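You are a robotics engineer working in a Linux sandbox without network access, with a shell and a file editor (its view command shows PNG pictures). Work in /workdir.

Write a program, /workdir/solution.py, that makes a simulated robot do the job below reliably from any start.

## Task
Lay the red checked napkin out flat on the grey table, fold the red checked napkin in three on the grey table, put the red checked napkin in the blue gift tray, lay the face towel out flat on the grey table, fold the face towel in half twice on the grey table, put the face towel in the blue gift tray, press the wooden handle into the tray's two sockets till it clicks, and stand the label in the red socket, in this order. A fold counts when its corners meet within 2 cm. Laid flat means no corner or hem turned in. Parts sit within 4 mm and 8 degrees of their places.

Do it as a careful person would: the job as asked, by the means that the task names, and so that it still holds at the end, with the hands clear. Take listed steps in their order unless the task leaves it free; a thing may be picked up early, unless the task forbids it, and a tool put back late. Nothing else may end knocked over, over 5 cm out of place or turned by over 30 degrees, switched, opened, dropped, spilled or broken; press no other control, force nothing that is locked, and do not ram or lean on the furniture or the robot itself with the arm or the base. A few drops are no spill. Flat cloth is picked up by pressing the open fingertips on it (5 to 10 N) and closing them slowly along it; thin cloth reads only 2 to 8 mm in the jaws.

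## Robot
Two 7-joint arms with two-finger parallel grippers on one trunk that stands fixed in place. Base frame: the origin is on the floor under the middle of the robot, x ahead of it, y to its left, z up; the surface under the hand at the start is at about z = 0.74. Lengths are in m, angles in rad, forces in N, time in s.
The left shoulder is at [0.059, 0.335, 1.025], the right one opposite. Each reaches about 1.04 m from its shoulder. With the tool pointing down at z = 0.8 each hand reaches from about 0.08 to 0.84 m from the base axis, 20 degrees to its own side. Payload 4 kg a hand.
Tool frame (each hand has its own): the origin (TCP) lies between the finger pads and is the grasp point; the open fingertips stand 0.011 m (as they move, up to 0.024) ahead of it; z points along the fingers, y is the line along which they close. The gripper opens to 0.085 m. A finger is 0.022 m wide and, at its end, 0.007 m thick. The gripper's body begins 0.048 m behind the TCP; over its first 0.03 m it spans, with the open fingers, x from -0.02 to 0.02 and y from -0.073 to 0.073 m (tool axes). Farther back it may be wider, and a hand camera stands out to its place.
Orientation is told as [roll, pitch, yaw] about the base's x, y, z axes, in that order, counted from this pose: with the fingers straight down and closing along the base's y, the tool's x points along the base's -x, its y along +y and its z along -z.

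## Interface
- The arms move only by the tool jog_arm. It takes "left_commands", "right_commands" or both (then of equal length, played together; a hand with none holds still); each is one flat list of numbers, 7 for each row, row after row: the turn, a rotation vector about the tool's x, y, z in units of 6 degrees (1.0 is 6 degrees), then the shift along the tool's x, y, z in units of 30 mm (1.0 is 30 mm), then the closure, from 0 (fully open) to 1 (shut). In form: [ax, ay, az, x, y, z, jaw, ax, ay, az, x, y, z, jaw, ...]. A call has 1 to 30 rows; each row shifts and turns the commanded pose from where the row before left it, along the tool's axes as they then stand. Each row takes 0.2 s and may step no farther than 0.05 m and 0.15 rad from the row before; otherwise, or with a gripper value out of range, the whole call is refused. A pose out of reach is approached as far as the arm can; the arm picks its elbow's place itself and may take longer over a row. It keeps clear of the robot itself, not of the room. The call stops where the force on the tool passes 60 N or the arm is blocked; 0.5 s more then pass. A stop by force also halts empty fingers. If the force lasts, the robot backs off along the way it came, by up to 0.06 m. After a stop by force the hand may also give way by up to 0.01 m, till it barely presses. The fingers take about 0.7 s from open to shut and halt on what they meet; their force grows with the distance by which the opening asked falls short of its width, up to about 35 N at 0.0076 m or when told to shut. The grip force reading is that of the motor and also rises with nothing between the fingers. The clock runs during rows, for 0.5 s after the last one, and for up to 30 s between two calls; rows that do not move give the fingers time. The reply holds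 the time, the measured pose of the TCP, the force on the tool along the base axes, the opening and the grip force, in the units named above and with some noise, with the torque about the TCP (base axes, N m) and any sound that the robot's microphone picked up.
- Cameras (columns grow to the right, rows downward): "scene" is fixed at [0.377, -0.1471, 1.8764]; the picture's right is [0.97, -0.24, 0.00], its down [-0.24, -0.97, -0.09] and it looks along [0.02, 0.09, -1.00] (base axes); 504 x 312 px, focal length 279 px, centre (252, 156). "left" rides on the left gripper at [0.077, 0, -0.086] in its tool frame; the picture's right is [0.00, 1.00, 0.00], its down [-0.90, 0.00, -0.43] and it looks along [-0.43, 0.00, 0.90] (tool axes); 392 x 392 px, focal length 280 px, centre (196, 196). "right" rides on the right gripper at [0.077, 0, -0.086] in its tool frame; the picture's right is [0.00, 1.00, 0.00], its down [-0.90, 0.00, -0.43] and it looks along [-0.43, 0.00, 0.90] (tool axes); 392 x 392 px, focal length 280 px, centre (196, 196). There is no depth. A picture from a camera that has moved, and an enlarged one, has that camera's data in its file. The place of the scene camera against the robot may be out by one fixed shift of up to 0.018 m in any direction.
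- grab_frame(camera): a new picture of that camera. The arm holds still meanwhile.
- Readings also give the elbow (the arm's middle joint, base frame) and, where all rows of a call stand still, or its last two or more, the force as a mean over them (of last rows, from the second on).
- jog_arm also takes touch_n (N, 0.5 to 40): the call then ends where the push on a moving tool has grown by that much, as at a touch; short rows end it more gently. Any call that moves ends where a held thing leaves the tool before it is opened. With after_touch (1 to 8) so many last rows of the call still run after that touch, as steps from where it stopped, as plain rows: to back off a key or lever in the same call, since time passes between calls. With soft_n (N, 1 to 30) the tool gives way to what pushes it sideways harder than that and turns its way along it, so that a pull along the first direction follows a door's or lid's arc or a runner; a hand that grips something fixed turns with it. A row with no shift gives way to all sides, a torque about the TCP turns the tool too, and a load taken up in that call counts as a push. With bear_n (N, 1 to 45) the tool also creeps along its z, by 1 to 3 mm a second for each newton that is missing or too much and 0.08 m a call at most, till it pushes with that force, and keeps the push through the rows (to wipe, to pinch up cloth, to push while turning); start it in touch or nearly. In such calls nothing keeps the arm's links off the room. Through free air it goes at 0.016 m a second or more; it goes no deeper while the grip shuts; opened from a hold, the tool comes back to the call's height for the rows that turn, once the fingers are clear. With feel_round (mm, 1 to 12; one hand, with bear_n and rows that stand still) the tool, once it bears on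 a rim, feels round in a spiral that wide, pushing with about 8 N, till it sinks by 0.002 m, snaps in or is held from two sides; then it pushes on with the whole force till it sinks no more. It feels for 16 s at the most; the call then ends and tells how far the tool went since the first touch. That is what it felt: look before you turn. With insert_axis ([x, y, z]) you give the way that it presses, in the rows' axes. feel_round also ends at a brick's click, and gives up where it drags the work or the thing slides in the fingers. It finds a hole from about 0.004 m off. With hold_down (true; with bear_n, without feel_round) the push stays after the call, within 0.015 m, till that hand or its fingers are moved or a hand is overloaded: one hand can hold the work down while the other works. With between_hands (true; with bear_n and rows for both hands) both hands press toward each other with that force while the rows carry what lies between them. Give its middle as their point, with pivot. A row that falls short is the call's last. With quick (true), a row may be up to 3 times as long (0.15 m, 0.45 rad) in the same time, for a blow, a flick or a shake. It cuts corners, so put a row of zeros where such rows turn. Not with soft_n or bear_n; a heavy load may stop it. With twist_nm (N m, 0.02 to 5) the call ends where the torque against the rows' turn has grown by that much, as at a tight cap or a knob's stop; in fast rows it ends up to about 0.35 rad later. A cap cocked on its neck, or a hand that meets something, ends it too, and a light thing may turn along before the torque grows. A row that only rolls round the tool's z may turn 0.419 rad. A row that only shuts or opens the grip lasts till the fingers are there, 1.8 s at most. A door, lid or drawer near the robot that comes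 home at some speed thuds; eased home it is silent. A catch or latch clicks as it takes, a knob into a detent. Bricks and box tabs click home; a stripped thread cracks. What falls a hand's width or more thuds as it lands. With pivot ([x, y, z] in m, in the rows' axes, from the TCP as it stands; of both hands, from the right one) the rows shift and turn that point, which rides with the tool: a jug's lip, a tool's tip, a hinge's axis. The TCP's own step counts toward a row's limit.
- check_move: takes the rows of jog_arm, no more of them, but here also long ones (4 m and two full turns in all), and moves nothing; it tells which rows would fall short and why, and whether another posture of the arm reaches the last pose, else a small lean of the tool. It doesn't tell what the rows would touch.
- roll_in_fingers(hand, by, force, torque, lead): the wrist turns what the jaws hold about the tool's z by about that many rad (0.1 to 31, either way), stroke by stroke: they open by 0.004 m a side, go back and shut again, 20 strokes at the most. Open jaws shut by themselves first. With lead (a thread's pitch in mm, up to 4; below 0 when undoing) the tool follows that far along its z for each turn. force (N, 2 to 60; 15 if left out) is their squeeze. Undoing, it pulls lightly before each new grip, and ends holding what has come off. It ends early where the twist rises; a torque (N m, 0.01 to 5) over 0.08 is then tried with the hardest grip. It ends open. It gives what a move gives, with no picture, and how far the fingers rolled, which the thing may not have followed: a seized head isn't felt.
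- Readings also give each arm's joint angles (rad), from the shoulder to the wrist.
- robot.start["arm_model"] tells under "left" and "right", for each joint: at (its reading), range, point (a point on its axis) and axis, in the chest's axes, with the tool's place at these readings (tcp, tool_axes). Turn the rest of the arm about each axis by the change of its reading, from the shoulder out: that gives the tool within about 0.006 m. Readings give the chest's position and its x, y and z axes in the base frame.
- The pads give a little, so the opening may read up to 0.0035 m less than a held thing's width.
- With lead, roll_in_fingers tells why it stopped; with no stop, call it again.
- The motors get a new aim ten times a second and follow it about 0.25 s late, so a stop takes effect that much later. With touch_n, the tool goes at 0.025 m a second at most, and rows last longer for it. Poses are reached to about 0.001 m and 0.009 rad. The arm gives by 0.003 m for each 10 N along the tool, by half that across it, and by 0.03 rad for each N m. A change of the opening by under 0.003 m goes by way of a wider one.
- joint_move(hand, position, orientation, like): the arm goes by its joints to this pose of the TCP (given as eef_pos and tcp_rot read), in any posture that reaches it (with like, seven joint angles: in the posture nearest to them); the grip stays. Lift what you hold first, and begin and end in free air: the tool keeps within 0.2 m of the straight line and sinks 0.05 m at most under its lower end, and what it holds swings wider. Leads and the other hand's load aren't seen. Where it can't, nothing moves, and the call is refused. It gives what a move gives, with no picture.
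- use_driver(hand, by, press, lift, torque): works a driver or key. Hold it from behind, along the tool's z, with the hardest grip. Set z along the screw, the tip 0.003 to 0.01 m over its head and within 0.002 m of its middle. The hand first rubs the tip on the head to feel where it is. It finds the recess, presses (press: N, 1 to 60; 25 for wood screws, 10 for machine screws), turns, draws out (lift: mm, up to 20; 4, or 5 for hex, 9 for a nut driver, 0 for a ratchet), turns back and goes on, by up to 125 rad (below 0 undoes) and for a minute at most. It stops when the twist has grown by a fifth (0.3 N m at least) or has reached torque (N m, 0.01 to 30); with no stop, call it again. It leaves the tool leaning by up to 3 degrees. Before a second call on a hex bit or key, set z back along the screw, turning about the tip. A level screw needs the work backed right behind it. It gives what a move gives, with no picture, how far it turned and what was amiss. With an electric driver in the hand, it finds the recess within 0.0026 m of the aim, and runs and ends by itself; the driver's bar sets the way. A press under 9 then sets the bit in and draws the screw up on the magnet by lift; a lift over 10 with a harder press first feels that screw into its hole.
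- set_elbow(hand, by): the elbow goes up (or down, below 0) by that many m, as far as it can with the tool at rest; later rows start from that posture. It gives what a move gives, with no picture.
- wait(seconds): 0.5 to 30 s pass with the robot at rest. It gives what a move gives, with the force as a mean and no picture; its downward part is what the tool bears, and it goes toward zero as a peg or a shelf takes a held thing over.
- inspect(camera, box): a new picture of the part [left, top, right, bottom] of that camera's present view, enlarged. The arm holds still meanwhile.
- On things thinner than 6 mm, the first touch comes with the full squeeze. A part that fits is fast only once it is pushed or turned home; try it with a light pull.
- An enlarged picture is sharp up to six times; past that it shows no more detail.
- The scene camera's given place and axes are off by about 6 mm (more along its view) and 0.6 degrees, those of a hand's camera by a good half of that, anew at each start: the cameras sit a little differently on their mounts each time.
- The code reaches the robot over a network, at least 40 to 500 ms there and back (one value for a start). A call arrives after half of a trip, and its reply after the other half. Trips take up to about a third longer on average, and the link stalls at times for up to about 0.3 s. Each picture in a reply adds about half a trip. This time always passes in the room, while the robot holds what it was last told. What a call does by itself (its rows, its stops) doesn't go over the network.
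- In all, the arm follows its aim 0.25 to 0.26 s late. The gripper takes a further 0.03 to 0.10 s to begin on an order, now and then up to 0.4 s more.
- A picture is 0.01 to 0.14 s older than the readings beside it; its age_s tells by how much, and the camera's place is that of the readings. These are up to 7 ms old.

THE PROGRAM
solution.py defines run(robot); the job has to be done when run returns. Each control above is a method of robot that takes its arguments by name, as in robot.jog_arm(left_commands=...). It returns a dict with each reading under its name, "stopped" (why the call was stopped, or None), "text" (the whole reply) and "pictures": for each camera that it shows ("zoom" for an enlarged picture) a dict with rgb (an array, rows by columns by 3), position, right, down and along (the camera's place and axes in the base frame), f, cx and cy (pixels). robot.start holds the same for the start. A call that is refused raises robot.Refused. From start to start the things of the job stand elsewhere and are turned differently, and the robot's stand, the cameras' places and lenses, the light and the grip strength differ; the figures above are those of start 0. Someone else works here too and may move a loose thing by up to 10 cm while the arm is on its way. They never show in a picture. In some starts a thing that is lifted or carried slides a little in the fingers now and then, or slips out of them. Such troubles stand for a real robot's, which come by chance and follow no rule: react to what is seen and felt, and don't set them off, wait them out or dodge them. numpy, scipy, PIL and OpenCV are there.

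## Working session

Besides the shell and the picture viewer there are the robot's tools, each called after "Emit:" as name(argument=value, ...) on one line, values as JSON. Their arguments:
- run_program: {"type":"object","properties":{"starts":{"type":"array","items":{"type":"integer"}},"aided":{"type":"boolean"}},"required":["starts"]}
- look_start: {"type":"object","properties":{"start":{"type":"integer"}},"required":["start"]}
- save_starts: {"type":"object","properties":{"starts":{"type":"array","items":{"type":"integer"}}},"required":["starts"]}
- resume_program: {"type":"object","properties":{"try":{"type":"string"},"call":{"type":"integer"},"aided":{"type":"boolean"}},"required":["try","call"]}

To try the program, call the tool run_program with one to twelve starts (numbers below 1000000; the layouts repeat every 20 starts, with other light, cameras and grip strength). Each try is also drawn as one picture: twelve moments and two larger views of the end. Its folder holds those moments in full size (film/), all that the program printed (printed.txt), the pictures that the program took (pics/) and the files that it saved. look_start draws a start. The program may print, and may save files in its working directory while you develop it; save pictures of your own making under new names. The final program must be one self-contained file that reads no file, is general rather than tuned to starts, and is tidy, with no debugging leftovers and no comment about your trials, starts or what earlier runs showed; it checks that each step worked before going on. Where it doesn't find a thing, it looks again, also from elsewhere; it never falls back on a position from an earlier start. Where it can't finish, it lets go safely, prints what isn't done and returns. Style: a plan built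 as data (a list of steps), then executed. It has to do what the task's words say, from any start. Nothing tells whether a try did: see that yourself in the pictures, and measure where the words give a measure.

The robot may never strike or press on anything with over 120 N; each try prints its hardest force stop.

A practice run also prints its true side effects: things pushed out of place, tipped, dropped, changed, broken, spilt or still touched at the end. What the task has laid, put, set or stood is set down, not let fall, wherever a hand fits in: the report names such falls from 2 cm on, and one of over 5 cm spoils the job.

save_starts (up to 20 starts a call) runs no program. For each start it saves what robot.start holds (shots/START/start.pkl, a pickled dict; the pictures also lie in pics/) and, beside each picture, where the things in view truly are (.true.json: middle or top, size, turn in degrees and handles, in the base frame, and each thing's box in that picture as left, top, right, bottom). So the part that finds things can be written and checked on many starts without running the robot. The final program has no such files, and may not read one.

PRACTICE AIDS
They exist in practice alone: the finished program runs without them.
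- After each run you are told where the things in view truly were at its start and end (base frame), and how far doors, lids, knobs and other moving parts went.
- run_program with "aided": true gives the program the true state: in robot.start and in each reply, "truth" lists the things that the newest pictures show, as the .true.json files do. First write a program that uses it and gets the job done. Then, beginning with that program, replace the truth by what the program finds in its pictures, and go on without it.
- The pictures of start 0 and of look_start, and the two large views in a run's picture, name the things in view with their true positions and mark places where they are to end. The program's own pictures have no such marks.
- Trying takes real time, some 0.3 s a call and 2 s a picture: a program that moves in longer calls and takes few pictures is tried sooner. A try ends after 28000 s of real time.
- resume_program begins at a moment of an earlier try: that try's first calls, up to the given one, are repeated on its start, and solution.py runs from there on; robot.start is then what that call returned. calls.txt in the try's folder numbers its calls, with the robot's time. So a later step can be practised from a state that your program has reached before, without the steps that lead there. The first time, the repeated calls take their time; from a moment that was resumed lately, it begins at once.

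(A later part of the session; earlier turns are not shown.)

Emit:
run_program(starts=[0,1,2,3,4,5,6,7,8,9,140,153])

```text
start 0: the program ran to its end; ended at 770 s after 441 calls; force stops 0; side effects: none; picture: runs/031_start0/film.png
truly, at the start (base frame, m): red checked napkin middle [0.412, 0.218, 0.767]; grey table top [0.605, -0.1, 0.74], turned -90.0 degrees; blue gift tray top [0.5, -0.415, 0.743], turned -90.0 degrees; face towel middle [0.636, 0.221, 0.76]; label middle [0.584, 0.062, 0.79], turned -76.0 degrees; tray handle middle [0.62, -0.093, 0.819], turned -76.0 degrees; woven table mat middle [0.394, 0.215, 0.741], turned -89.0 degrees; woven table mat middle [0.631, 0.247, 0.741], turned -86.0 degrees; trimmings holder middle [0.617, -0.069, 0.752], turned -76.0 degrees; gift tray middle [0.492, -0.415, 0.769], turned -90.0 degrees
truly, at the end (base frame, m): red checked napkin middle [0.412, 0.218, 0.767]; grey table top [0.605, -0.1, 0.74], turned -90.0 degrees; blue gift tray top [0.514, -0.378, 0.743], turned -79.0 degrees; face towel middle [0.636, 0.221, 0.76]; label middle [0.333, -0.411, 0.813], turned -80.0 degrees; tray handle middle [0.514, -0.378, 0.834], turned 101.0 degrees; gift tray middle [0.507, -0.38, 0.769], turned -79.0 degrees; woven table mat middle [0.394, 0.215, 0.741], turned -89.0 degrees; woven table mat middle [0.631, 0.247, 0.741], turned -86.0 degrees
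Could not press the wooden handle into the tray's sockets: the wooden handle slipped out of the fingers.
Could not press the wooden handle into the tray's sockets: the socket for the wooden handle is not to be seen.
Could not press the wooden handle into the tray's sockets: the wooden handle is not to be picked up again.
Could not stand the label in the red socket: the label slipped out of the fingers.
Could not stand the label in the red socket: the label is not to be picked up again.
Could not stand the label in the red socket: the label does not go home.
Could not stand the label in the red socket: the label is nowhere to be seen.
Not done: stand the label in the red socket.

start 1: the program ran to its end; ended at 735 s after 454 calls; force stops 0; side effects: none; picture: runs/031_start1/film.png
truly, at the start (base frame, m): red checked napkin middle [0.41, 0.22, 0.767]; grey table top [0.605, -0.1, 0.74], turned -90.0 degrees; blue gift tray top [0.5, -0.415, 0.743], turned -90.0 degrees; face towel middle [0.636, 0.224, 0.761]; label middle [0.631, 0.026, 0.79], turned -80.0 degrees; tray handle middle [0.655, -0.131, 0.819], turned -80.0 degrees; woven table mat middle [0.403, 0.22, 0.741], turned -96.0 degrees; woven table mat middle [0.625, 0.217, 0.741], turned -93.0 degrees; gift tray middle [0.492, -0.415, 0.769], turned -90.0 degrees; trimmings holder middle [0.654, -0.107, 0.752], turned -80.0 degrees
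truly, at the end (base frame, m): red checked napkin middle [0.41, 0.22, 0.767]; grey table top [0.605, -0.1, 0.74], turned -90.0 degrees; blue gift tray top [0.501, -0.415, 0.743], turned -90.0 degrees; face towel middle [0.636, 0.224, 0.761]; label middle [0.198, -0.107, 0.05], turned -74.0 degrees; tray handle middle [0.501, -0.415, 0.834], turned -90.0 degrees; gift tray middle [0.493, -0.415, 0.769], turned -90.0 degrees; woven table mat middle [0.403, 0.22, 0.741], turned -96.0 degrees; woven table mat middle [0.625, 0.217, 0.741], turned -93.0 degrees
Could not press the wooden handle into the tray's sockets: the wooden handle slipped out of the fingers.
Could not stand the label in the red socket: the label slipped out of the fingers.
Could not stand the label in the red socket: the label is nowhere to be seen.
Could not stand the label in the red socket: the label is nowhere to be seen.
Could not stand the label in the red socket: the label is nowhere to be seen.
Could not stand the label in the red socket: the label is nowhere to be seen.
Could not stand the label in the red socket: the label is nowhere to be seen.
Could not stand the label in the red socket: the label is nowhere to be seen.
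Not done: stand the label in the red socket.

start 2: the program ran to its end; ended at 756 s after 439 calls; force stops 0; side effects: gift label on the floor; picture: runs/031_start2/film.png
truly, at the start (base frame, m): red checked napkin middle [0.416, 0.217, 0.766]; grey table top [0.605, -0.1, 0.74], turned -90.0 degrees; blue gift tray top [0.5, -0.415, 0.743], turned -90.0 degrees; face towel middle [0.637, 0.221, 0.759]; label middle [0.664, 0.01, 0.79], turned -66.0 degrees; tray handle middle [0.725, -0.136, 0.819], turned -66.0 degrees; gift tray middle [0.492, -0.415, 0.769], turned -90.0 degrees; woven table mat middle [0.387, 0.156, 0.741], turned -88.0 degrees; trimmings holder middle [0.719, -0.113, 0.752], turned -66.0 degrees; woven table mat middle [0.649, 0.163, 0.741], turned -98.0 degrees
truly, at the end (base frame, m): red checked napkin middle [0.416, 0.217, 0.766]; grey table top [0.605, -0.1, 0.74], turned -90.0 degrees; blue gift tray top [0.501, -0.412, 0.743], turned -90.0 degrees; face towel middle [0.637, 0.221, 0.759]; label middle [0.256, -0.343, 0.003], turned -47.0 degrees; tray handle middle [0.501, -0.412, 0.834], turned -90.0 degrees; gift tray middle [0.493, -0.412, 0.769], turned -90.0 degrees; woven table mat middle [0.387, 0.156, 0.741], turned -88.0 degrees
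Could not press the wooden handle into the tray's sockets: the wooden handle slipped out of the fingers.
Could not stand the label in the red socket: the label slipped out of the fingers.
Could not stand the label in the red socket: the label is nowhere to be seen.
Could not stand the label in the red socket: the label is nowhere to be seen.
Could not stand the label in the red socket: the label is nowhere to be seen.
Could not stand the label in the red socket: the label is nowhere to be seen.
Could not stand the label in the red socket: the label is nowhere to be seen.
Not done: stand the label in the red socket.

start 3: the program ran to its end; ended at 599 s after 345 calls; force stops 0; side effects: none; picture: runs/031_start3/film.png
truly, at the start (base frame, m): red checked napkin middle [0.412, 0.22, 0.768]; grey table top [0.605, -0.1, 0.74], turned -90.0 degrees; blue gift tray top [0.5, -0.415, 0.743], turned -90.0 degrees; face towel middle [0.638, 0.22, 0.76]; label middle [0.722, 0.054, 0.79], turned -98.0 degrees; tray handle middle [0.698, -0.103, 0.819], turned -98.0 degrees; woven table mat middle [0.624, 0.253, 0.741], turned -88.0 degrees; woven table mat middle [0.396, 0.236, 0.741], turned -95.0 degrees; trimmings holder middle [0.704, -0.079, 0.752], turned -98.0 degrees; gift tray middle [0.492, -0.415, 0.769], turned -90.0 degrees
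truly, at the end (base frame, m): red checked napkin middle [0.412, 0.22, 0.768]; grey table top [0.605, -0.1, 0.74], turned -90.0 degrees; blue gift tray top [0.5, -0.412, 0.743], turned -91.0 degrees; face towel middle [0.638, 0.22, 0.76]; label middle [0.314, -0.411, 0.813], turned -91.0 degrees; tray handle middle [0.5, -0.412, 0.834], turned -91.0 degrees; gift tray middle [0.492, -0.412, 0.769], turned -91.0 degrees; woven table mat middle [0.396, 0.236, 0.741], turned -95.0 degrees; woven table mat middle [0.624, 0.253, 0.741], turned -88.0 degrees
Could not press the wooden handle into the tray's sockets: the wooden handle slipped out of the fingers.
Could not press the wooden handle into the tray's sockets: the wooden handle is nowhere to be seen.
Could not press the wooden handle into the tray's sockets: the wooden handle is nowhere to be seen.
Could not stand the label in the red socket: the label slipped out of the fingers.

start 4: the program ran to its end; ended at 640 s after 319 calls; force stops 0; side effects: none; picture: runs/031_start4/film.png
truly, at the start (base frame, m): red checked napkin middle [0.412, 0.219, 0.768]; grey table top [0.605, -0.1, 0.74], turned -90.0 degrees; blue gift tray top [0.5, -0.415, 0.743], turned -90.0 degrees; face towel middle [0.636, 0.223, 0.76]; label middle [0.588, 0.031, 0.79], turned -76.0 degrees; tray handle middle [0.623, -0.124, 0.819], turned -76.0 degrees; trimmings holder middle [0.62, -0.1, 0.752], turned -76.0 degrees; gift tray middle [0.492, -0.415, 0.769], turned -90.0 degrees; woven table mat middle [0.398, 0.238, 0.741], turned -82.0 degrees; woven table mat middle [0.648, 0.201, 0.741], turned -81.0 degrees
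truly, at the end (base frame, m): red checked napkin middle [0.412, 0.219, 0.768]; grey table top [0.605, -0.1, 0.74], turned -90.0 degrees; blue gift tray top [0.499, -0.416, 0.743], turned -90.0 degrees; face towel middle [0.636, 0.223, 0.76]; label middle [0.313, -0.417, 0.813], turned -89.0 degrees; tray handle middle [0.499, -0.416, 0.834], turned -90.0 degrees; gift tray middle [0.491, -0.416, 0.769], turned -90.0 degrees; woven table mat middle [0.398, 0.238, 0.741], turned -82.0 degrees
Could not press the wooden handle into the tray's sockets: the wooden handle slipped out of the fingers.
Could not press the wooden handle into the tray's sockets: the wooden handle slipped out of the fingers.
Could not press the wooden handle into the tray's sockets: the wooden handle slipped out of the fingers.
Could not stand the label in the red socket: the label slipped out of the fingers.

start 5: the program ran to its end; ended at 806 s after 588 calls; force stops 0; side effects: none; picture: runs/031_start5/film.png
truly, at the start (base frame, m): red checked napkin middle [0.413, 0.225, 0.768]; grey table top [0.605, -0.1, 0.74], turned -90.0 degrees; blue gift tray top [0.5, -0.415, 0.743], turned -90.0 degrees; face towel middle [0.636, 0.222, 0.76]; label middle [0.663, 0.043, 0.79], turned -114.0 degrees; tray handle middle [0.597, -0.102, 0.819], turned -114.0 degrees; trimmings holder middle [0.609, -0.081, 0.752], turned -114.0 degrees; gift tray middle [0.492, -0.415, 0.769], turned -90.0 degrees; woven table mat middle [0.383, 0.155, 0.741], turned -89.0 degrees; woven table mat middle [0.595, 0.257, 0.741], turned -91.0 degrees
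truly, at the end (base frame, m): red checked napkin middle [0.413, 0.225, 0.768]; grey table top [0.605, -0.1, 0.74], turned -90.0 degrees; blue gift tray top [0.649, -0.286, 0.763], turned -87.0 degrees; face towel middle [0.636, 0.222, 0.76]; label middle [0.612, 0.022, 0.79], turned -87.0 degrees; tray handle middle [0.581, -0.298, 0.816], turned -90.0 degrees; woven table mat middle [0.595, 0.257, 0.741], turned -91.0 degrees; gift tray middle [0.641, -0.292, 0.788], turned -87.0 degrees; woven table mat middle [0.383, 0.155, 0.741], turned -89.0 degrees
Could not press the wooden handle into the tray's sockets: the wooden handle slipped out of the fingers.
Could not press the wooden handle into the tray's sockets: the gift tray is nowhere to be seen.
Could not press the wooden handle into the tray's sockets: the gift tray is nowhere to be seen.
Could not press the wooden handle into the tray's sockets: the gift tray is nowhere to be seen.
Could not press the wooden handle into the tray's sockets: the gift tray is nowhere to be seen.
Could not press the wooden handle into the tray's sockets: the gift tray is nowhere to be seen.
Could not press the wooden handle into the tray's sockets: the gift tray is nowhere to be seen.
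Could not slide the holder back to its place: the holder is nowhere to be seen.
Not done: press the wooden handle into the tray's sockets; stand the label in the red socket; slide the holder back to its place.

start 6: the program ran to its end; ended at 780 s after 472 calls; force stops 0; side effects: none; picture: runs/031_start6/film.png
truly, at the start (base frame, m): red checked napkin middle [0.411, 0.219, 0.767]; grey table top [0.605, -0.1, 0.74], turned -90.0 degrees; blue gift tray top [0.5, -0.415, 0.743], turned -90.0 degrees; face towel middle [0.637, 0.22, 0.759]; label middle [0.555, 0.065, 0.79], turned -82.0 degrees; tray handle middle [0.575, -0.092, 0.819], turned -82.0 degrees; woven table mat middle [0.396, 0.118, 0.741], turned -82.0 degrees; trimmings holder middle [0.575, -0.068, 0.752], turned -82.0 degrees; gift tray middle [0.492, -0.415, 0.769], turned -90.0 degrees; woven table mat middle [0.654, 0.216, 0.741], turned -93.0 degrees
truly, at the end (base frame, m): red checked napkin middle [0.411, 0.219, 0.767]; grey table top [0.605, -0.1, 0.74], turned -90.0 degrees; blue gift tray top [0.501, -0.416, 0.743], turned -90.0 degrees; face towel middle [0.637, 0.22, 0.759]; label middle [0.43, 0.028, 0.788], turned 98.0 degrees; tray handle middle [0.501, -0.416, 0.834], turned 90.0 degrees; gift tray middle [0.493, -0.416, 0.769], turned -90.0 degrees; woven table mat middle [0.396, 0.118, 0.741], turned -82.0 degrees
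Could not press the wooden handle into the tray's sockets: the wooden handle slipped out of the fingers.
Could not stand the label in the red socket: the label slipped out of the fingers.
Could not stand the label in the red socket: the label is nowhere to be seen.
Could not stand the label in the red socket: the label is nowhere to be seen.
Could not stand the label in the red socket: the label is nowhere to be seen.
Could not stand the label in the red socket: the label is nowhere to be seen.
Could not stand the label in the red socket: the label is nowhere to be seen.
Could not stand the label in the red socket: the label is nowhere to be seen.
Not done: stand the label in the red socket.

start 7: the program ran to its end; ended at 316 s after 175 calls; force stops 0; side effects: none; picture: runs/031_start7/film.png
truly, at the start (base frame, m): red checked napkin middle [0.401, 0.225, 0.764]; grey table top [0.605, -0.1, 0.74], turned -90.0 degrees; blue gift tray top [0.5, -0.415, 0.743], turned -90.0 degrees; face towel middle [0.636, 0.224, 0.762]; label middle [0.648, 0.065, 0.79], turned -92.0 degrees; tray handle middle [0.638, -0.094, 0.819], turned -92.0 degrees; trimmings holder middle [0.642, -0.07, 0.752], turned -92.0 degrees; woven table mat middle [0.387, 0.127, 0.741], turned -90.0 degrees; gift tray middle [0.492, -0.415, 0.769], turned -90.0 degrees; woven table mat middle [0.651, 0.221, 0.741], turned -98.0 degrees
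truly, at the end (base frame, m): red checked napkin middle [0.401, 0.225, 0.764]; grey table top [0.605, -0.1, 0.74], turned -90.0 degrees; blue gift tray top [0.501, -0.416, 0.743], turned -90.0 degrees; face towel middle [0.636, 0.224, 0.762]; label middle [0.316, -0.416, 0.813], turned -90.0 degrees; tray handle middle [0.501, -0.416, 0.834], turned 90.0 degrees; gift tray middle [0.493, -0.416, 0.769], turned -90.0 degrees; woven table mat middle [0.387, 0.127, 0.741], turned -90.0 degrees; woven table mat middle [0.651, 0.221, 0.741], turned -98.0 degrees
Could not press the wooden handle into the tray's sockets: the wooden handle slipped out of the fingers.

start 8: the program ran to its end; ended at 785 s after 457 calls; force stops 0; side effects: gift label on the floor; picture: runs/031_start8/film.png
truly, at the start (base frame, m): red checked napkin middle [0.41, 0.219, 0.767]; grey table top [0.605, -0.1, 0.74], turned -90.0 degrees; blue gift tray top [0.5, -0.415, 0.743], turned -90.0 degrees; face towel middle [0.633, 0.223, 0.759]; label middle [0.602, 0.057, 0.79], turned -70.0 degrees; tray handle middle [0.654, -0.093, 0.819], turned -70.0 degrees; woven table mat middle [0.401, 0.2, 0.741], turned -88.0 degrees; gift tray middle [0.492, -0.415, 0.769], turned -90.0 degrees; woven table mat middle [0.661, 0.234, 0.741], turned -92.0 degrees; trimmings holder middle [0.649, -0.069, 0.752], turned -70.0 degrees
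truly, at the end (base frame, m): red checked napkin middle [0.41, 0.219, 0.767]; grey table top [0.605, -0.1, 0.74], turned -90.0 degrees; blue gift tray top [0.501, -0.414, 0.743], turned -90.0 degrees; face towel middle [0.633, 0.223, 0.759]; label middle [0.689, -0.404, 0.003], turned 75.0 degrees; tray handle middle [0.501, -0.414, 0.834], turned 90.0 degrees; gift tray middle [0.493, -0.414, 0.769], turned -90.0 degrees; woven table mat middle [0.401, 0.2, 0.741], turned -88.0 degrees; woven table mat middle [0.661, 0.234, 0.741], turned -92.0 degrees
Could not press the wooden handle into the tray's sockets: the wooden handle slipped out of the fingers.
Could not stand the label in the red socket: the label slipped out of the fingers.
Could not stand the label in the red socket: the label is nowhere to be seen.
Could not stand the label in the red socket: the label is nowhere to be seen.
Could not stand the label in the red socket: the label is nowhere to be seen.
Could not stand the label in the red socket: the label is nowhere to be seen.
Could not stand the label in the red socket: the label is nowhere to be seen.
Could not stand the label in the red socket: the label is nowhere to be seen.
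Not done: stand the label in the red socket.

start 9: the program ran to its end; ended at 397 s after 222 calls; force stops 0; side effects: none; picture: runs/031_start9/film.png
truly, at the start (base frame, m): red checked napkin middle [0.409, 0.225, 0.765]; grey table top [0.605, -0.1, 0.74], turned -90.0 degrees; blue gift tray top [0.5, -0.415, 0.743], turned -90.0 degrees; face towel middle [0.636, 0.224, 0.762]; label middle [0.52, 0.059, 0.79], turned -75.0 degrees; tray handle middle [0.559, -0.095, 0.819], turned -75.0 degrees; woven table mat middle [0.403, 0.247, 0.741], turned -97.0 degrees; woven table mat middle [0.633, 0.237, 0.741], turned -92.0 degrees; trimmings holder middle [0.556, -0.071, 0.752], turned -75.0 degrees; gift tray middle [0.492, -0.415, 0.769], turned -90.0 degrees; woven caddy middle [0.84, 0.39, 0.795], turned -86.0 degrees
truly, at the end (base frame, m): red checked napkin middle [0.409, 0.225, 0.765]; grey table top [0.605, -0.1, 0.74], turned -90.0 degrees; blue gift tray top [0.501, -0.416, 0.743], turned -90.0 degrees; face towel middle [0.636, 0.224, 0.762]; label middle [0.317, -0.418, 0.813], turned 90.0 degrees; tray handle middle [0.501, -0.416, 0.834], turned 90.0 degrees; gift tray middle [0.493, -0.416, 0.769], turned -90.0 degrees; woven table mat middle [0.403, 0.247, 0.741], turned -97.0 degrees; woven table mat middle [0.633, 0.237, 0.741], turned -92.0 degrees
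Could not press the wooden handle into the tray's sockets: the wooden handle slipped out of the fingers.
Could not stand the label in the red socket: the label slipped out of the fingers.

start 140: the program ran to its end; ended at 305 s after 169 calls; force stops 0; side effects: none; picture: runs/031_start140/film.png
truly, at the start (base frame, m): red checked napkin middle [0.412, 0.218, 0.767]; grey table top [0.605, -0.1, 0.74], turned -90.0 degrees; blue gift tray top [0.5, -0.415, 0.743], turned -90.0 degrees; face towel middle [0.636, 0.221, 0.76]; label middle [0.584, 0.062, 0.79], turned -76.0 degrees; tray handle middle [0.62, -0.093, 0.819], turned -76.0 degrees; trimmings holder middle [0.617, -0.069, 0.752], turned -76.0 degrees; woven table mat middle [0.394, 0.215, 0.741], turned -89.0 degrees; gift tray middle [0.492, -0.415, 0.769], turned -90.0 degrees; woven table mat middle [0.631, 0.247, 0.741], turned -86.0 degrees
truly, at the end (base frame, m): red checked napkin middle [0.412, 0.218, 0.767]; grey table top [0.605, -0.1, 0.74], turned -90.0 degrees; blue gift tray top [0.499, -0.413, 0.743], turned -90.0 degrees; face towel middle [0.636, 0.221, 0.76]; label middle [0.315, -0.413, 0.813], turned -89.0 degrees; tray handle middle [0.499, -0.413, 0.834], turned -90.0 degrees; gift tray middle [0.491, -0.413, 0.769], turned -90.0 degrees; woven table mat middle [0.394, 0.215, 0.741], turned -89.0 degrees; woven table mat middle [0.631, 0.247, 0.741], turned -86.0 degrees

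start 153: the program ran to its end; ended at 501 s after 251 calls; force stops 0; side effects: none; picture: runs/031_start153/film.png
truly, at the start (base frame, m): red checked napkin middle [0.414, 0.22, 0.769]; grey table top [0.605, -0.1, 0.74], turned -90.0 degrees; blue gift tray top [0.5, -0.415, 0.743], turned -90.0 degrees; face towel middle [0.635, 0.224, 0.761]; label middle [0.607, 0.05, 0.79], turned -109.0 degrees; tray handle middle [0.553, -0.099, 0.819], turned -109.0 degrees; woven table mat middle [0.393, 0.195, 0.741], turned -89.0 degrees; trimmings holder middle [0.564, -0.078, 0.752], turned -109.0 degrees; woven table mat middle [0.62, 0.202, 0.741], turned -85.0 degrees; gift tray middle [0.492, -0.415, 0.769], turned -90.0 degrees
truly, at the end (base frame, m): red checked napkin middle [0.414, 0.22, 0.769]; grey table top [0.605, -0.1, 0.74], turned -90.0 degrees; blue gift tray top [0.497, -0.415, 0.743], turned -90.0 degrees; face towel middle [0.635, 0.224, 0.761]; label middle [0.313, -0.415, 0.813], turned 90.0 degrees; tray handle middle [0.497, -0.415, 0.834], turned -90.0 degrees; gift tray middle [0.489, -0.415, 0.769], turned -90.0 degrees; woven table mat middle [0.393, 0.195, 0.741], turned -89.0 degrees; woven table mat middle [0.62, 0.202, 0.741], turned -85.0 degrees
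Could not stand the label in the red socket: the label slipped out of the fingers.
Could not stand the label in the red socket: the label slipped out of the fingers.
```

```bash
cd /workdir; for k in 153 0 3 4; do echo "=== $k"; grep -E "#|STOP|gauge|pinched|gripped" runs/031_start$k/log.txt | cut -c1-250; done
```

```text
=== 153
    0 #step 0 bring the arms into their easy posture
    8 #step 7 cal
  176 #step 101 survey the table
  223 #step 134 slide the holder within reach
  249 gripped left t 152.7 p [0.591, 0.003, 0.797, -0.324, -0.782, 0.003] err [-0.2, -0.9, 2.0, 1.8, -2.0, 3.0] F [-0.3, 0.2, 0.4] open 0.016 q [0.3, 0.9, -0.6, 2.0, 2.3, 0.8, 0.8]  
  249 gripped right t 152.7 p [0.521, -0.206, 0.795, -0.323, -0.782, -0.005] err [0.6, -0.2, 0.0, 2.8, -2.0, -5.0] F [-1.6, -0.1, 0.0] open 0.0156 q [0.3, 0.9, -0.5, 2.3, 2.0, 1.1, 0.3]  
  279 #step 169 press the wooden handle into the tray's sockets
  317 gripped right t 193.9 p [0.61, -0.136, 0.885, -1.571, 0.002, -0.003] err [0.4, -0.4, -0.9, -0.2, 2.0, -3.0] F [0.6, -0.8, -0.1] open 0.0068 q [0.1, 0.9, -0.6, 1.2, 0.4, 1.2, 0.9]  
  349 gauge [[-109.9737, 1.2864, 138.546], [111.1285, 1.0313, 138.1009]] [[0.0109, -0.0005, -0.9999], [0.0036, -0.0015, -1.0]]
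  391 #heard ['heard: snap']
  400 #step 237 stand the label in the red socket
  435 gripped right t 259.0 p [0.608, 0.023, 0.824, -1.567, -0.003, -0.002] err [-0.8, -0.1, -2.1, 3.8, -3.0, -2.0] F [-0.1, -0.8, -0.3] open 0.0047 q [0.4, 1.1, -0.5, 0.9, 0.5, 1.3, 0.8]  
  444 #heard ['heard: thud']
  444 STOP stopped in row 11 (right hand): the held thing left the tool; the comm [] {'right': [0.442, -0.097, 0.889, -1.569, -0.002, 0.005]}
  444 #failed the label slipped out of the fingers
  448 #step 268 stand the label in the red socket
  480 #pose 49 0.7433 [0.4484, -0.0901, 0.743] down [0.0357, 0.9994, -0.0003] normal [-0.0001, 0.0003, 1.0]
  501 #pose 52 0.8343 [0.4447, -0.094, 0.7431] down [0.0961, 0.9954, 0.0008] normal [0.0025, -0.001, 1.0]
  501 #hold left [0.4494, -0.0463, 0.7641, 4.6162, 0.0008, -0.0026] [0.0, -0.021, 0.048] [0.45, -0.0983, 0.8806, 4.7124, -0.7908, 0.0] 0.1584 4
  542 pinched left t 324.2 p [0.446, -0.048, 0.764, 4.611, -0.011, 0.0] err [-3.0, -1.9, 4.4, -5.0, -11.8, 2.6] F [0.0, -0.1, 2.6] open 0.0047 q [0.6, 0.9, -0.3, 1.5, 0.3, 0.8, -2.5]  
  552 #heard ['heard: thud']
  552 STOP stopped in row 8 (left hand): the held thing left the tool; the comman [] {'left': [0.448, -0.084, 0.908, 4.679, -0.585, 0.002]}
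  552 #failed the label slipped out of the fingers
  555 #step 333 stand the label in the red socket
  606 #pose 62 0.7197 [0.431, -0.1458, 0.743] down [0.0576, 0.9983, 0.0018] normal [-0.0008, -0.0017, 1.0]
  626 #pose 65 0.8306 [0.4274, -0.1513, 0.7431] down [0.1095, 0.994, -0.0011] normal [0.0021, 0.0008, 1.0]
  626 #hold left [0.4327, -0.1036, 0.764, 4.6027, -0.0011, -0.002] [0.0, -0.021, 0.048] [0.45, -0.0983, 0.8806, 4.7124, -0.7908, 0.0] 0.26 4
  660 pinched left t 395.2 p [0.435, -0.104, 0.764, 4.606, -0.005, 0.002] err [-0.1, 0.9, 0.0, 0.0, 0.0, 2.0] F [-0.9, -0.1, 0.7] open 0.0049 q [0.8, 0.9, -0.1, 1.4, 0.1, 0.9, -2.4]  
  689 gripped right t 412.9 p [0.45, -0.146, 0.9, -3.14, -0.005, -0.782] err [0.2, 1.0, -0.2, 1.6, -5.0, -2.0] F [-0.1, -0.9, -1.0] open 0.0026 q [-0.4, 0.6, -0.5, 2.0, -0.8, 0.8, 0.6]  
  731 gauge [[0.7566, 1.0281, 82.6491]] [[-0.0077, -0.0012, -1.0]]
  765 #step 459 slide the holder back to its place
  797 gripped right t 483.9 p [0.608, -0.111, 0.765, -1.564, -0.002, -0.002] err [-1.4, 1.1, -0.6, 6.8, -2.0, -2.0] F [-0.8, 0.0, -0.2] open 0.0498 q [0.2, 1.0, -0.3, 1.3, 0.4, 0.9, 1.0]  
  813 #step 495 take the hands clear
  819 #end 500.7
=== 0
    0 #step 0 bring the arms into their easy posture
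    8 #step 7 cal
    8 #step 7 survey the table
   37 #step 20 slide the holder within reach
   63 gripped left t 39.9 p [0.598, 0.014, 0.797, 0.255, -0.778, 0.003] err [1.5, -1.0, 1.8, 3.6, 2.0, 3.0] F [-0.1, -1.1, -0.3] open 0.0164 q [0.6, 1.0, -0.5, 1.7, 1.6, 1.0, 0.8]  
   63 gripped right t 39.9 p [0.651, -0.2, 0.793, 0.252, -0.775, -0.009] err [-0.6, -0.7, -2.0, 0.6, 5.0, -9.0] F [-0.8, 1.4, 0.2] open 0.0147 q [-0.5, 1.2, -1.1, 2.0, 2.4, 0.9, 1.4]  
   83 #step 50 press the wooden handle into the tray's sockets
  117 gripped right t 73.1 p [0.61, -0.14, 0.887, -1.571, 0.0, 0.004] err [-0.8, -2.1, 0.8, -0.2, 0.0, 4.0] F [-0.2, 0.9, -0.9] open 0.0067 q [-0.1, 1.0, -1.0, 1.2, 0.8, 1.3, 0.8]  
  127 #drop [0.5788, -0.1301, 0.956, -1.5708, 0.0, 0.0]
  128 #failed the wooden handle slipped out of the fingers
  131 #step 82 press the wooden handle into the tray's sockets
  159 #pose 24 0.5071 [0.5789, -0.1263, 0.877] down [-0.0075, 0.0, -1.0] normal [1.0, -0.0032, -0.0075]
  181 #pose 27 0.5926 [0.5799, -0.1271, 0.877] down [-0.0241, 0.0002, -0.9997] normal [0.9997, -0.0064, -0.0241]
  181 #hold right [0.5799, -0.1271, 0.877, -4.7188, -0.0001, 0.0241] None None 0.7539 2
  200 gripped right t 125.4 p [0.579, -0.128, 0.88, -4.721, -0.002, 0.021] err [-1.1, -0.6, 2.8, -2.4, -1.9, -3.1] F [0.5, 0.8, 0.0] open 0.0067 q [0.1, 0.8, -0.5, 1.3, 0.4, 1.2, -2.2]  
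  242 #failed the socket for the wooden handle is not to be seen
  252 #step 149 press the wooden handle into the tray's sockets
  284 #pose 40 0.6278 [0.5515, -0.1647, 0.7578] down [-0.1859, -0.9577, 0.2197] normal [-0.1841, 0.2536, 0.9496]
  305 #pose 43 0.8385 [0.5501, -0.164, 0.7581] down [-0.1686, -0.9619, 0.2154] normal [-0.1864, 0.2457, 0.9513]
  305 #hold left [0.5465, -0.1569, 0.7776, -0.1236, -0.2225, -0.2227] [0.0, -0.021, -0.002] None 0.7726 17
  322 pinched left t 189.1 p [0.548, -0.158, 0.772, -0.121, -0.229, -0.218] err [1.1, 0.3, -1.6, 2.6, -6.5, 4.7] F [-0.8, -0.3, -0.6] open 0.0153 q [0.5, 1.1, -0.6, 1.2, 0.8, 0.7, 2.0]  
  365 #pose 50 0.7222 [0.5499, -0.1625, 0.7587] down [-0.1509, -0.9669, 0.206] normal [-0.1951, 0.2334, 0.9526]
  388 #pose 53 0.8338 [0.5498, -0.1619, 0.7579] down [-0.1478, -0.9669, 0.2082] normal [-0.1928, 0.2346, 0.9528]
  388 #hold right [0.5461, -0.1551, 0.7775, -0.1034, -0.223, -0.2151] [0.0, -0.021, -0.002] None 0.7168 17
  404 pinched right t 232.5 p [0.544, -0.157, 0.773, -0.103, -0.223, -0.218] err [-2.6, -0.9, -0.3, 0.4, -0.0, -2.9] F [0.2, -0.6, 0.2] open 0.0151 q [0.0, 1.0, -0.9, 1.7, 1.2, 1.1, 1.6]  
  445 #pose 60 0.7203 [0.5502, -0.1628, 0.7579] down [-0.1836, -0.9578, 0.221] normal [-0.1863, 0.2546, 0.9489]
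  474 #pose 63 0.8377 [0.5495, -0.163, 0.7587] down [-0.1745, -0.9617, 0.2112] normal [-0.1887, 0.2432, 0.9514]
  474 #hold left [0.4213, -0.2402, 0.775, 1.3913, 0.2128, -0.2311] [0.1105, -0.021, 0.1] None 0.7963 17
  492 pinched left t 279.1 p [0.424, -0.24, 0.77, 1.391, 0.211, -0.236] err [0.5, -0.1, -0.0, -2.0, 0.0, 0.0] F [-0.4, -0.4, -0.9] open 0.0139 q [0.8, 1.0, -0.4, 1.3, 0.6, 0.6, 0.3]  
  551 #pose 70 0.509 [0.3714, -0.1256, 0.7432] down [0.9999, -0.0105, -0.001] normal [0.001, 0.0004, 1.0]
  575 #pose 73 0.8353 [0.3713, -0.1279, 0.7434] down [1.0, 0.0075, -0.0022] normal [0.0022, -0.0012, 1.0]
  575 #hold left [0.4705, -0.0167, 0.7643, 0.0075, 0.0022, 0.0012] [-0.1105, -0.021, 0.1] [0.3395, -0.0612, 0.8437, 1.5708, 0.7908, 0.0] 0.1478 17
  608 pinched left t 345.2 p [0.468, -0.015, 0.765, 0.003, 0.005, 0.01] err [-0.3, 0.2, 0.3, 0.0, 0.0, 1.0] F [0.0, -0.1, 0.9] open 0.0001 q [0.2, 1.1, -0.9, 1.5, 1.0, 1.1, 1.7]  
  612 #failed the wooden handle is not to be picked up again
  614 #step 350 press the wooden handle into the tray's sockets
  645 #pose 84 0.5073 [0.3118, -0.1132, 0.7432] down [1.0, 0.0017, 0.0005] normal [-0.0005, -0.0021, 1.0]
  666 #pose 87 0.7947 [0.3116, -0.1121, 0.7451] down [0.9999, -0.0078, -0.0151] normal [0.0151, 0.0002, 0.9999]
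  666 #hold left [0.4128, -0.0024, 0.7645, -0.0078, 0.0151, -0.0003] [-0.1105, -0.021, 0.1] [0.3395, -0.0612, 0.8437, 1.5708, 0.7908, 0.0] -0.105 17
  698 pinched left t 402.4 p [0.412, -0.003, 0.764, -0.007, 0.014, 0.0] err [0.8, -0.8, 0.2, 0.0, 0.0, 0.0] F [0.5, -0.3, -0.4] open 0.0139 q [0.2, 1.0, -0.9, 1.7, 1.0, 1.0, 1.6]  
  727 gripped right t 420.8 p [0.451, -0.148, 0.899, -3.14, 0.0, -0.787] err [1.4, -1.9, -0.7, 1.6, 0.0, -7.0] F [-0.3, 0.4, 0.0] open 0.0068 q [-0.6, 0.7, -0.7, 2.0, -0.6, 0.7, 0.5]  
  757 gauge [[-111.9307, 0.5723, 136.6817], [109.5423, 0.4649, 136.8979]] [[0.0105, -0.0023, -0.9999], [0.0084, 0.0028, -1.0]]
  777 #heard ['heard: snap']
  783 #step 459 stand the label in the red socket
  808 gripped right t 479.1 p [0.606, 0.042, 0.825, -1.56, -0.002, -0.004] err [-1.4, 1.1, -1.4, 4.7, -2.0, -4.0] F [0.4, -0.7, 0.4] open 0.0047 q [0.4, 1.1, -0.6, 0.8, 0.5, 1.3, 0.8]  
  818 #drop [0.4861, -0.0587, 0.896, -1.5691, 0.0, 0.0]
  819 #failed the label slipped out of the fingers
  821 #step 491 stand the label in the red socket
  844 #pose 108 0.4093 [0.4962, -0.1181, 0.7502] down [-0.1792, 0.9834, -0.028] normal [0.1559, 0.0565, 0.9862]
  860 #pose 111 0.604 [0.4961, -0.1194, 0.7578] down [-0.1695, 0.9737, -0.1522] normal [0.5166, 0.2193, 0.8277]
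  860 #hold left [0.4988, -0.0681, 0.7678, 1.7431, 0.1528, 0.5783] [0.0, -0.021, 0.048] [0.45, -0.0978, 0.8806, 1.5708, 0.7908, 0.0] 0.5304 4
  882 pinched left t 535.0 p [0.505, -0.064, 0.776, 1.744, 0.157, 0.578] err [2.3, 1.1, 2.1, 2.0, 5.0, -2.0] F [1.4, 0.0, 4.0] open 0.0001 q [0.3, 1.4, -0.9, 0.7, 0.4, 1.5, 0.7]  
  884 #failed the label is not to be picked up again
  886 #step 540 stand the label in the red socket
  912 #pose 121 0.4031 [0.5175, -0.1152, 0.7431] down [-0.5038, 0.8638, 0.0007] normal [0.0049, 0.0021, 1.0]
  926 #pose 124 0.7527 [0.5156, -0.1169, 0.7431] down [-0.4644, 0.8856, 0.0015] normal [0.0049, 0.0009, 1.0]
  926 #hold left [0.4934, -0.0743, 0.7642, 2.0538, -0.0015, 0.0047] [0.0, -0.021, 0.048] [0.45, -0.0978, 0.8806, 1.5708, 0.7908, 0.0] 0.1976 3
  944 pinched left t 589.3 p [0.493, -0.074, 0.764, 2.054, 0.0, 0.0] err [-1.1, 0.4, -0.0, 0.0, 2.0, -3.0] F [0.2, 0.4, 2.6] open 0.0047 q [0.8, 1.0, 0.1, 1.3, -0.1, 0.9, 0.4]  
  960 gripped right t 606.3 p [0.448, -0.146, 0.904, -3.142, 0.004, -0.775] err [-1.8, 0.3, 4.0, -0.4, 4.0, 5.0] F [0.6, -3.0, 0.4] open 0.003 q [-0.5, 0.6, -0.5, 2.0, -0.7, 0.7, 0.6]  
  979 gauge [[4.3404, 0.6097, 85.0301]] [[0.0041, -0.0009, -1.0]]
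  999 #failed the label does not go home
 1000 #step 645 stand the label in the red socket
 1024 #pose 137 0.2024 [0.2457, -0.5463, 0.7538] down [-0.5515, 0.3798, 0.7427] normal [0.7461, -0.1737, 0.6428]
 1037 #pose 140 0.2259 [0.4897, -0.2666, 0.7514] down [0.0926, -0.4874, 0.8683] normal [-0.1608, 0.8533, 0.4961]
 1053 #pose 143 0.2733 [0.5985, 0.3033, 0.7498] down [-0.2943, -0.9387, 0.1796] normal [-0.178, 0.2384, 0.9547]
 1069 #pose 146 0.2205 [0.3958, -0.7769, 0.746] down [-0.9979, -0.0506, -0.0405] normal [-0.0455, 0.1025, 0.9937]
 1084 #pose 149 0.2203 [0.9437, -0.3686, 0.7546] down [0.7297, -0.0449, 0.6823] normal [-0.6203, 0.3765, 0.6881]
 1099 #pose 152 0.3087 [0.9248, 0.2671, 0.7847] down [-0.5453, 0.739, -0.3956] normal [-0.6763, -0.1091, 0.7285]
 1114 #pose 155 0.4959 [0.7703, 0.3036, 0.8078] down [0.5293, 0.08, -0.8446] normal [0.2816, 0.9225, 0.2638]
 1129 #pose 158 0.2492 [0.9384, -0.2075, 0.7592] down [0.7628, -0.0727, 0.6425] normal [-0.5612, -0.5681, 0.602]
 1129 #failed the label is nowhere to be seen
 1133 #step 738 slide the holder back to its place
 1151 gripped right t 755.7 p [0.607, -0.094, 0.764, -1.562, 0.0, -0.004] err [-1.2, -0.6, -1.5, -0.6, 0.0, -4.0] F [-0.7, -0.6, 2.1] open 0.0499 q [0.2, 1.0, -0.4, 1.2, 0.4, 1.0, 0.9]  
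 1163 #step 765 take the hands clear
=== 3
    0 #step 0 bring the arms into their easy posture
    8 #step 7 cal
    8 #step 7 survey the table
   34 #step 20 slide the holder within reach
   66 gripped left t 41.1 p [0.714, 0.007, 0.793, -0.152, -0.775, 0.029] err [-1.6, 1.0, -2.4, -20.4, 5.0, 29.0] F [0.3, 2.0, 0.2] open 0.0139 q [0.6, 1.0, -0.0, 1.5, 1.8, 0.4, 1.0]  
   66 gripped right t 41.1 p [0.688, -0.212, 0.796, -0.134, -0.782, 0.002] err [0.6, 0.6, 1.0, -2.4, -2.0, 2.0] F [-0.1, -1.8, 2.4] open 0.0155 q [0.1, 0.9, -0.3, 1.9, 2.2, 0.6, 0.7]  
   99 #step 58 press the wooden handle into the tray's sockets
  138 gripped right t 81.2 p [0.609, -0.133, 0.886, -1.567, 0.002, 0.005] err [-1.3, -0.5, 0.1, 3.8, 2.0, 5.0] F [-0.2, -0.1, -0.4] open 0.0071 q [0.1, 0.9, -0.6, 1.2, 0.5, 1.2, 0.9]  
  172 gauge [[-111.4004, -0.4325, 138.472], [109.8151, -0.639, 137.9561]] [[0.011, 0.0006, -0.9999], [0.0081, -0.001, -1.0]]
  183 #heard ['heard: thud']
  184 #drop [0.4999, -0.2631, 0.9749, -1.5758, -0.0023, 0.0039]
  186 #failed the wooden handle slipped out of the fingers
  190 #step 108 press the wooden handle into the tray's sockets
  239 #pose 29 0.1768 [0.5006, -0.2156, 0.7528] down [0.0074, 0.9998, 0.018] normal [-0.0961, -0.0172, 0.9952]
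  260 #pose 32 0.1957 [0.7235, -0.0039, 0.7447] down [0.0223, -0.9975, 0.0663] normal [0.0325, 0.067, 0.9972]
  281 #pose 35 0.07 [0.7081, 0.0495, 0.7559] down [-0.0906, -0.9932, -0.0737] normal [0.0196, -0.0757, 0.9969]
  304 #pose 38 0.098 [0.4358, -0.3243, 0.7431] down [-0.0007, 1.0, -0.0004] normal [-0.0001, 0.0004, 1.0]
  328 #pose 41 0.1533 [0.7175, -0.0114, 0.7453] down [0.0485, -0.9946, 0.0918] normal [0.0426, 0.0938, 0.9947]
  352 #pose 44 0.0536 [0.5171, 0.0166, 0.743] down [-0.0887, -0.9961, 0.0009] normal [0.0009, 0.0008, 1.0]
  370 #pose 47 0.0 [0.0, 0.0, 0.0] down [0.0, 0.0, 1.0] normal [0.0, 1.0, 0.0]
  370 #failed the wooden handle is nowhere to be seen
  372 #step 200 press the wooden handle into the tray's sockets
  404 #pose 54 0.1739 [0.5176, -0.2251, 0.7446] down [-0.1037, 0.9934, 0.0493] normal [-0.0243, -0.0521, 0.9983]
  424 #pose 57 0.2017 [0.7218, -0.0032, 0.7448] down [0.0362, -0.9968, 0.0716] normal [0.0345, 0.0729, 0.9967]
  448 #pose 60 0.0593 [0.7129, 0.0463, 0.7462] down [-0.1265, -0.992, -0.0007] normal [0.0265, -0.0041, 0.9996]
  473 #pose 63 0.0994 [0.4363, -0.3246, 0.7431] down [-0.0017, 1.0, 0.0037] normal [-0.0022, -0.0037, 1.0]
  499 #pose 66 0.1465 [0.7159, -0.0079, 0.7444] down [0.0727, -0.9956, 0.059] normal [0.024, 0.0608, 0.9979]
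  524 #pose 69 0.0474 [0.517, 0.017, 0.7431] down [-0.0897, -0.996, 0.0004] normal [0.0004, 0.0003, 1.0]
  540 #pose 72 0.0 [0.0, 0.0, 0.0] down [0.0, 0.0, 1.0] normal [0.0, 1.0, 0.0]
  540 #failed the wooden handle is nowhere to be seen
  543 #step 287 press the wooden handle into the tray's sockets
  585 #pose 79 0.4882 [0.4979, -0.2707, 0.8771] down [0.0045, 0.0009, -1.0] normal [1.0, 0.0024, 0.0045]
  614 #pose 82 0.5691 [0.4997, -0.2703, 0.8775] down [-0.0129, -0.0037, -0.9999] normal [0.9999, 0.0032, -0.013]
  614 #hold right [0.4997, -0.2703, 0.8775, -1.5676, -0.0036, -0.013] None None 0.8261 2
  630 gripped right t 327.3 p [0.5, -0.272, 0.878, -1.567, -0.005, -0.012] err [0.6, -1.7, 0.4, 0.6, -1.4, 1.0] F [0.1, -0.2, -0.7] open 0.0062 q [-0.4, 0.7, -0.8, 1.7, 0.6, 1.0, 0.9]  
  703 gauge [[-110.6415, -0.4509, 133.5245], [111.4666, -0.7834, 134.1438]] [[0.0203, 0.0003, -0.9998], [0.0111, 0.0002, -0.9999]]
  722 #heard ['heard: snap']
  730 #step 375 stand the label in the red socket
  759 gripped right t 395.9 p [0.61, 0.027, 0.828, -1.571, -0.002, 0.004] err [1.1, 0.4, 2.1, -0.2, -2.0, 4.0] F [0.0, 0.1, 2.5] open 0.0026 q [0.3, 1.1, -0.7, 0.9, 0.7, 1.3, 0.7]  
  768 #heard ['heard: thud']
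  769 #drop [0.599, 0.0194, 0.896, -1.5708, 0.0, 0.0]
  770 #failed the label slipped out of the fingers
  773 #step 406 stand the label in the red socket
  803 #pose 109 0.5656 [0.6366, -0.0328, 0.7507] down [-0.1376, 0.9236, 0.3578] normal [0.1264, -0.3419, 0.9312]
  822 #pose 112 0.5993 [0.6358, -0.035, 0.7538] down [-0.1656, 0.8854, 0.4343] normal [0.1741, -0.4072, 0.8966]
  822 #hold right [0.6315, -0.001, 0.7935, -1.3859, 0.4492, -0.0965] [0.0, -0.021, 0.048] None 0.9451 2
  837 pinched right t 445.1 p [0.632, -0.001, 0.791, -1.389, 0.449, -0.095] err [0.9, -1.8, 1.0, -3.1, -0.2, 1.5] F [0.7, 0.9, -0.1] open 0.0047 q [-0.0, 1.3, -1.0, 0.9, 0.6, 1.2, 1.2]  
  884 #pose 119 0.4358 [0.4035, -0.1253, 0.7433] down [0.9997, -0.0248, -0.0034] normal [0.0034, -0.0004, 1.0]
  900 #pose 122 0.7488 [0.403, -0.1227, 0.7432] down [0.9973, -0.0736, -0.002] normal [0.0024, 0.0051, 1.0]
  900 #hold left [0.451, -0.1261, 0.7641, -0.0736, 0.002, -0.0053] [0.0, -0.021, 0.048] [0.45, -0.0972, 0.8806, 1.5708, 0.7908, 0.0] -0.198 4
  924 pinched left t 503.6 p [0.449, -0.126, 0.765, -0.073, 0.011, -0.002] err [-0.4, 0.1, 1.1, 0.0, 0.0, 0.0] F [0.0, 0.6, 0.0] open 0.0049 q [0.5, 1.2, -1.0, 1.2, 1.0, 1.2, 1.8]  
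  948 gripped right t 522.5 p [0.45, -0.146, 0.9, -3.143, -0.004, -0.789] err [-0.5, -0.4, 0.4, -1.6, -4.0, -9.0] F [-1.0, 0.4, -0.5] open 0.0028 q [-0.5, 0.7, -0.6, 2.0, -0.7, 0.7, 0.6]  
  973 gauge [[-1.5366, 0.058, 81.9119]] [[-0.0033, -0.0018, -1.0]]
  997 #step 560 slide the holder back to its place
 1018 gripped right t 583.6 p [0.612, -0.108, 0.766, -1.578, 0.002, 0.0] err [2.0, 0.0, 0.8, -1.2, 2.0, 0.0] F [0.8, -0.8, -0.4] open 0.05 q [0.2, 1.0, -0.4, 1.3, 0.4, 1.0, 0.9]  
 1032 #step 594 take the hands clear
 1036 #end 599.0
=== 4
    0 #step 0 bring the arms into their easy posture
    7 #step 7 cal
    7 #step 7 survey the table
   33 #step 22 slide the holder within reach
   61 gripped left t 42.0 p [0.6, -0.018, 0.796, 0.243, -0.786, 0.004] err [-0.2, -1.7, 1.0, 1.5, -6.0, 4.0] F [-0.1, -0.5, 1.4] open 0.0158 q [0.6, 1.0, -0.5, 1.6, 1.6, 1.0, 0.9]  
   61 gripped right t 42.0 p [0.654, -0.231, 0.797, 0.246, -0.784, -0.007] err [1.1, -0.4, 1.6, 4.5, -4.0, -7.0] F [-0.2, 1.8, -0.6] open 0.0161 q [0.4, 0.8, 0.3, 2.1, 0.5, -0.6, 2.7]  
   85 #step 52 press the wooden handle into the tray's sockets
  126 gripped right t 78.5 p [0.61, -0.139, 0.887, -1.567, -0.003, 0.002] err [-1.0, -0.6, 1.3, 0.1, -3.0, 2.0] F [0.9, -0.1, 0.0] open 0.0068 q [0.1, 0.9, -0.6, 1.2, 0.5, 1.2, 0.9]  
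  136 STOP stopped in row 9 (right hand): the held thing left the tool; the comma [] {'right': [0.447, -0.099, 0.955, -1.565, -0.003, 0.003]}
  136 #failed the wooden handle slipped out of the fingers
  139 #step 87 press the wooden handle into the tray's sockets
  176 #pose 24 0.7442 [0.3843, -0.1185, 0.7431] down [1.0, -0.0052, 0.0002] normal [-0.0002, 0.0008, 1.0]
  199 #pose 27 0.9111 [0.3842, -0.1202, 0.7433] down [0.9999, 0.0101, 0.0018] normal [-0.0018, -0.0039, 1.0]
  199 #hold left [0.483, -0.0088, 0.7649, 0.0101, -0.0018, 0.0039] [-0.1105, -0.021, 0.1] [0.3395, -0.0616, 0.8437, 1.5708, 0.7908, 0.0] -0.1859 18
  235 pinched left t 141.7 p [0.481, -0.009, 0.764, 0.007, -0.005, -0.003] err [-1.8, -0.3, 3.6, -3.1, -3.2, -6.9] F [-0.2, -0.2, -0.7] open 0.014 q [0.3, 1.0, -0.6, 1.5, 0.7, 0.9, 2.0]  
  241 #heard ['heard: thud']
  241 STOP stopped in row 5 (left hand): the held thing left the tool; the comman [] {'left': [0.481, -0.009, 0.865, 0.007, -0.007, -0.004]}
  241 #failed the wooden handle slipped out of the fingers
  245 #step 149 press the wooden handle into the tray's sockets
  276 #pose 38 0.5773 [0.397, -0.1228, 0.7431] down [0.9991, 0.0413, -0.0006] normal [0.0006, -0.0002, 1.0]
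  299 #pose 41 0.9173 [0.3964, -0.1197, 0.7432] down [0.9999, 0.0123, 0.0008] normal [-0.0008, -0.0025, 1.0]
  299 #hold left [0.4951, -0.008, 0.7646, 0.0123, -0.0008, 0.0025] [-0.1105, -0.021, 0.1] [0.3395, -0.0616, 0.8437, 1.5708, 0.7908, 0.0] -0.1586 18
  335 pinched left t 203.9 p [0.495, -0.007, 0.764, 0.014, -0.002, 0.005] err [1.1, 0.4, 0.2, 0.0, 0.0, 0.0] F [0.0, 0.3, 0.5] open 0.0139 q [0.3, 1.0, -0.6, 1.4, 0.7, 0.9, 2.0]  
  369 gripped right t 223.7 p [0.448, -0.145, 0.901, -3.138, -0.003, -0.786] err [-2.1, 2.2, 0.6, 3.6, -3.0, -6.0] F [-0.1, 0.1, 0.1] open 0.0069 q [-0.5, 0.6, -0.6, 2.0, -0.7, 0.7, 0.6]  
  410 gauge [[-107.1979, 0.7699, 135.5615], [113.9707, 1.0561, 133.4307]] [[-0.0034, 0.0005, -1.0], [-0.0062, -0.0046, -1.0]]
  425 #drop [0.4997, -0.3491, 0.9709, -1.5686, -0.0096, -0.0068]
  426 #failed the wooden handle slipped out of the fingers
  429 #step 256 press the wooden handle into the tray's sockets
  467 #pose 57 0.6721 [0.3499, -0.3542, 0.8048] down [0.8894, 0.0184, -0.4568] normal [0.4566, 0.0149, 0.8895]
  494 #pose 60 0.9555 [0.3503, -0.3552, 0.8034] down [0.8946, 0.0249, -0.4462] normal [0.4458, 0.0185, 0.8949]
  494 #hold right [0.3751, -0.2763, 0.8129, -2.0911, -0.2596, -0.3872] [-0.078, -0.021, 0.02] None 1.0665 9
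  512 pinched right t 303.8 p [0.373, -0.278, 0.81, -2.089, -0.256, -0.387] err [-0.7, -1.7, 0.7, 2.1, 3.6, 0.2] F [-0.8, -0.4, -0.6] open 0.0138 q [-0.2, 0.8, -0.6, 1.8, 0.3, 1.1, 0.5]  
  578 #pose 67 0.7598 [0.3722, -0.1258, 0.7433] down [0.9999, 0.0149, -0.001] normal [0.001, -0.0012, 1.0]
  611 #pose 70 0.9333 [0.3722, -0.1258, 0.7431] down [0.9999, 0.016, 0.0004] normal [-0.0004, 0.0014, 1.0]
  611 #hold left [0.4704, -0.0137, 0.764, 0.016, -0.0004, -0.0014] [-0.1105, -0.021, 0.1] [0.3395, -0.0616, 0.8437, 1.5708, 0.7908, 0.0] -0.0064 17
  648 pinched left t 375.9 p [0.47, -0.015, 0.765, 0.011, 0.004, -0.007] err [-0.3, 0.1, 0.3, 0.0, 0.0, 0.0] F [-0.3, 1.6, -0.3] open 0.0141 q [0.2, 1.1, -1.0, 1.5, 1.0, 1.1, 1.7]  
  678 gripped right t 395.7 p [0.449, -0.149, 0.902, -3.133, -0.002, -0.784] err [-1.2, -2.0, 1.6, 8.6, -2.0, -4.0] F [-0.4, -0.4, 0.3] open 0.007 q [-0.5, 0.6, -0.6, 2.0, -0.7, 0.7, 0.6]  
  716 gauge [[-108.3989, 0.72, 139.7764], [112.6955, 0.7507, 137.275]] [[-0.0006, 0.001, -1.0], [-0.0048, -0.0012, -1.0]]
  737 #heard ['heard: snap']
  745 #step 435 stand the label in the red socket
  781 gripped right t 462.5 p [0.61, 0.023, 0.825, -1.571, -0.003, -0.003] err [-0.4, 1.4, -0.9, -5.0, -3.0, -3.0] F [0.5, -0.4, 0.7] open 0.0047 q [0.4, 1.1, -0.5, 0.9, 0.5, 1.3, 0.8]  
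  802 gauge [[2.4868, 1.6512, 77.4739]] [[-0.0897, -0.0052, -0.996]]
  810 #heard ['heard: thud']
  810 STOP stopped in row 12 (right hand): the held thing left the tool; the comm [] {'right': [0.312, -0.208, 0.915, -1.571, -0.091, -0.009]}
  814 #drop [0.313, -0.2095, 0.9161, -1.5719, -0.0898, -0.0052]
  815 #failed the label slipped out of the fingers
  818 #step 490 stand the label in the red socket
  848 #pose 93 0.5372 [0.3498, -0.1966, 0.7431] down [-0.4562, 0.8898, 0.0089] normal [0.0025, -0.0087, 1.0]
  865 #pose 96 0.7613 [0.3457, -0.1985, 0.7433] down [-0.3893, 0.9211, 0.001] normal [0.0116, 0.0039, 0.9999]
  865 #hold left [0.3273, -0.1542, 0.7643, 1.9707, -0.001, 0.0122] [0.0, -0.021, 0.048] [0.45, -0.0982, 0.8806, 1.5708, 0.7908, 0.0] 0.2098 3
  893 pinched left t 541.2 p [0.324, -0.153, 0.765, 1.967, -0.003, 0.016] err [-0.1, 0.4, 0.4, 0.0, 0.0, 2.0] F [-0.9, 0.0, -0.2] open 0.0046 q [0.9, 0.9, -0.2, 1.4, 0.2, 0.8, -0.1]  
  915 gripped right t 559.7 p [0.451, -0.146, 0.9, -3.142, 0.002, -0.78] err [1.1, 0.4, 0.4, -0.6, 2.0, 0.0] F [-0.1, -2.0, 0.4] open 0.0052 q [-0.1, 0.6, -0.0, 2.0, -1.0, 1.0, 0.9]  
  940 gauge [[-0.3364, 0.1173, 78.0375]] [[0.0055, 0.0091, -0.9999]]
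  966 #step 600 slide the holder back to its place
  986 gripped right t 623.2 p [0.61, -0.113, 0.767, -1.569, 0.003, -0.002] err [-0.1, 0.3, 1.7, -3.8, 3.0, -2.0] F [0.6, -0.7, 0.4] open 0.0498 q [0.2, 1.0, -0.3, 1.3, 0.4, 0.9, 1.0]  
  998 #step 634 take the hands clear
 1002 #end 639.5
```

View /workdir/runs/031_start153/film.png

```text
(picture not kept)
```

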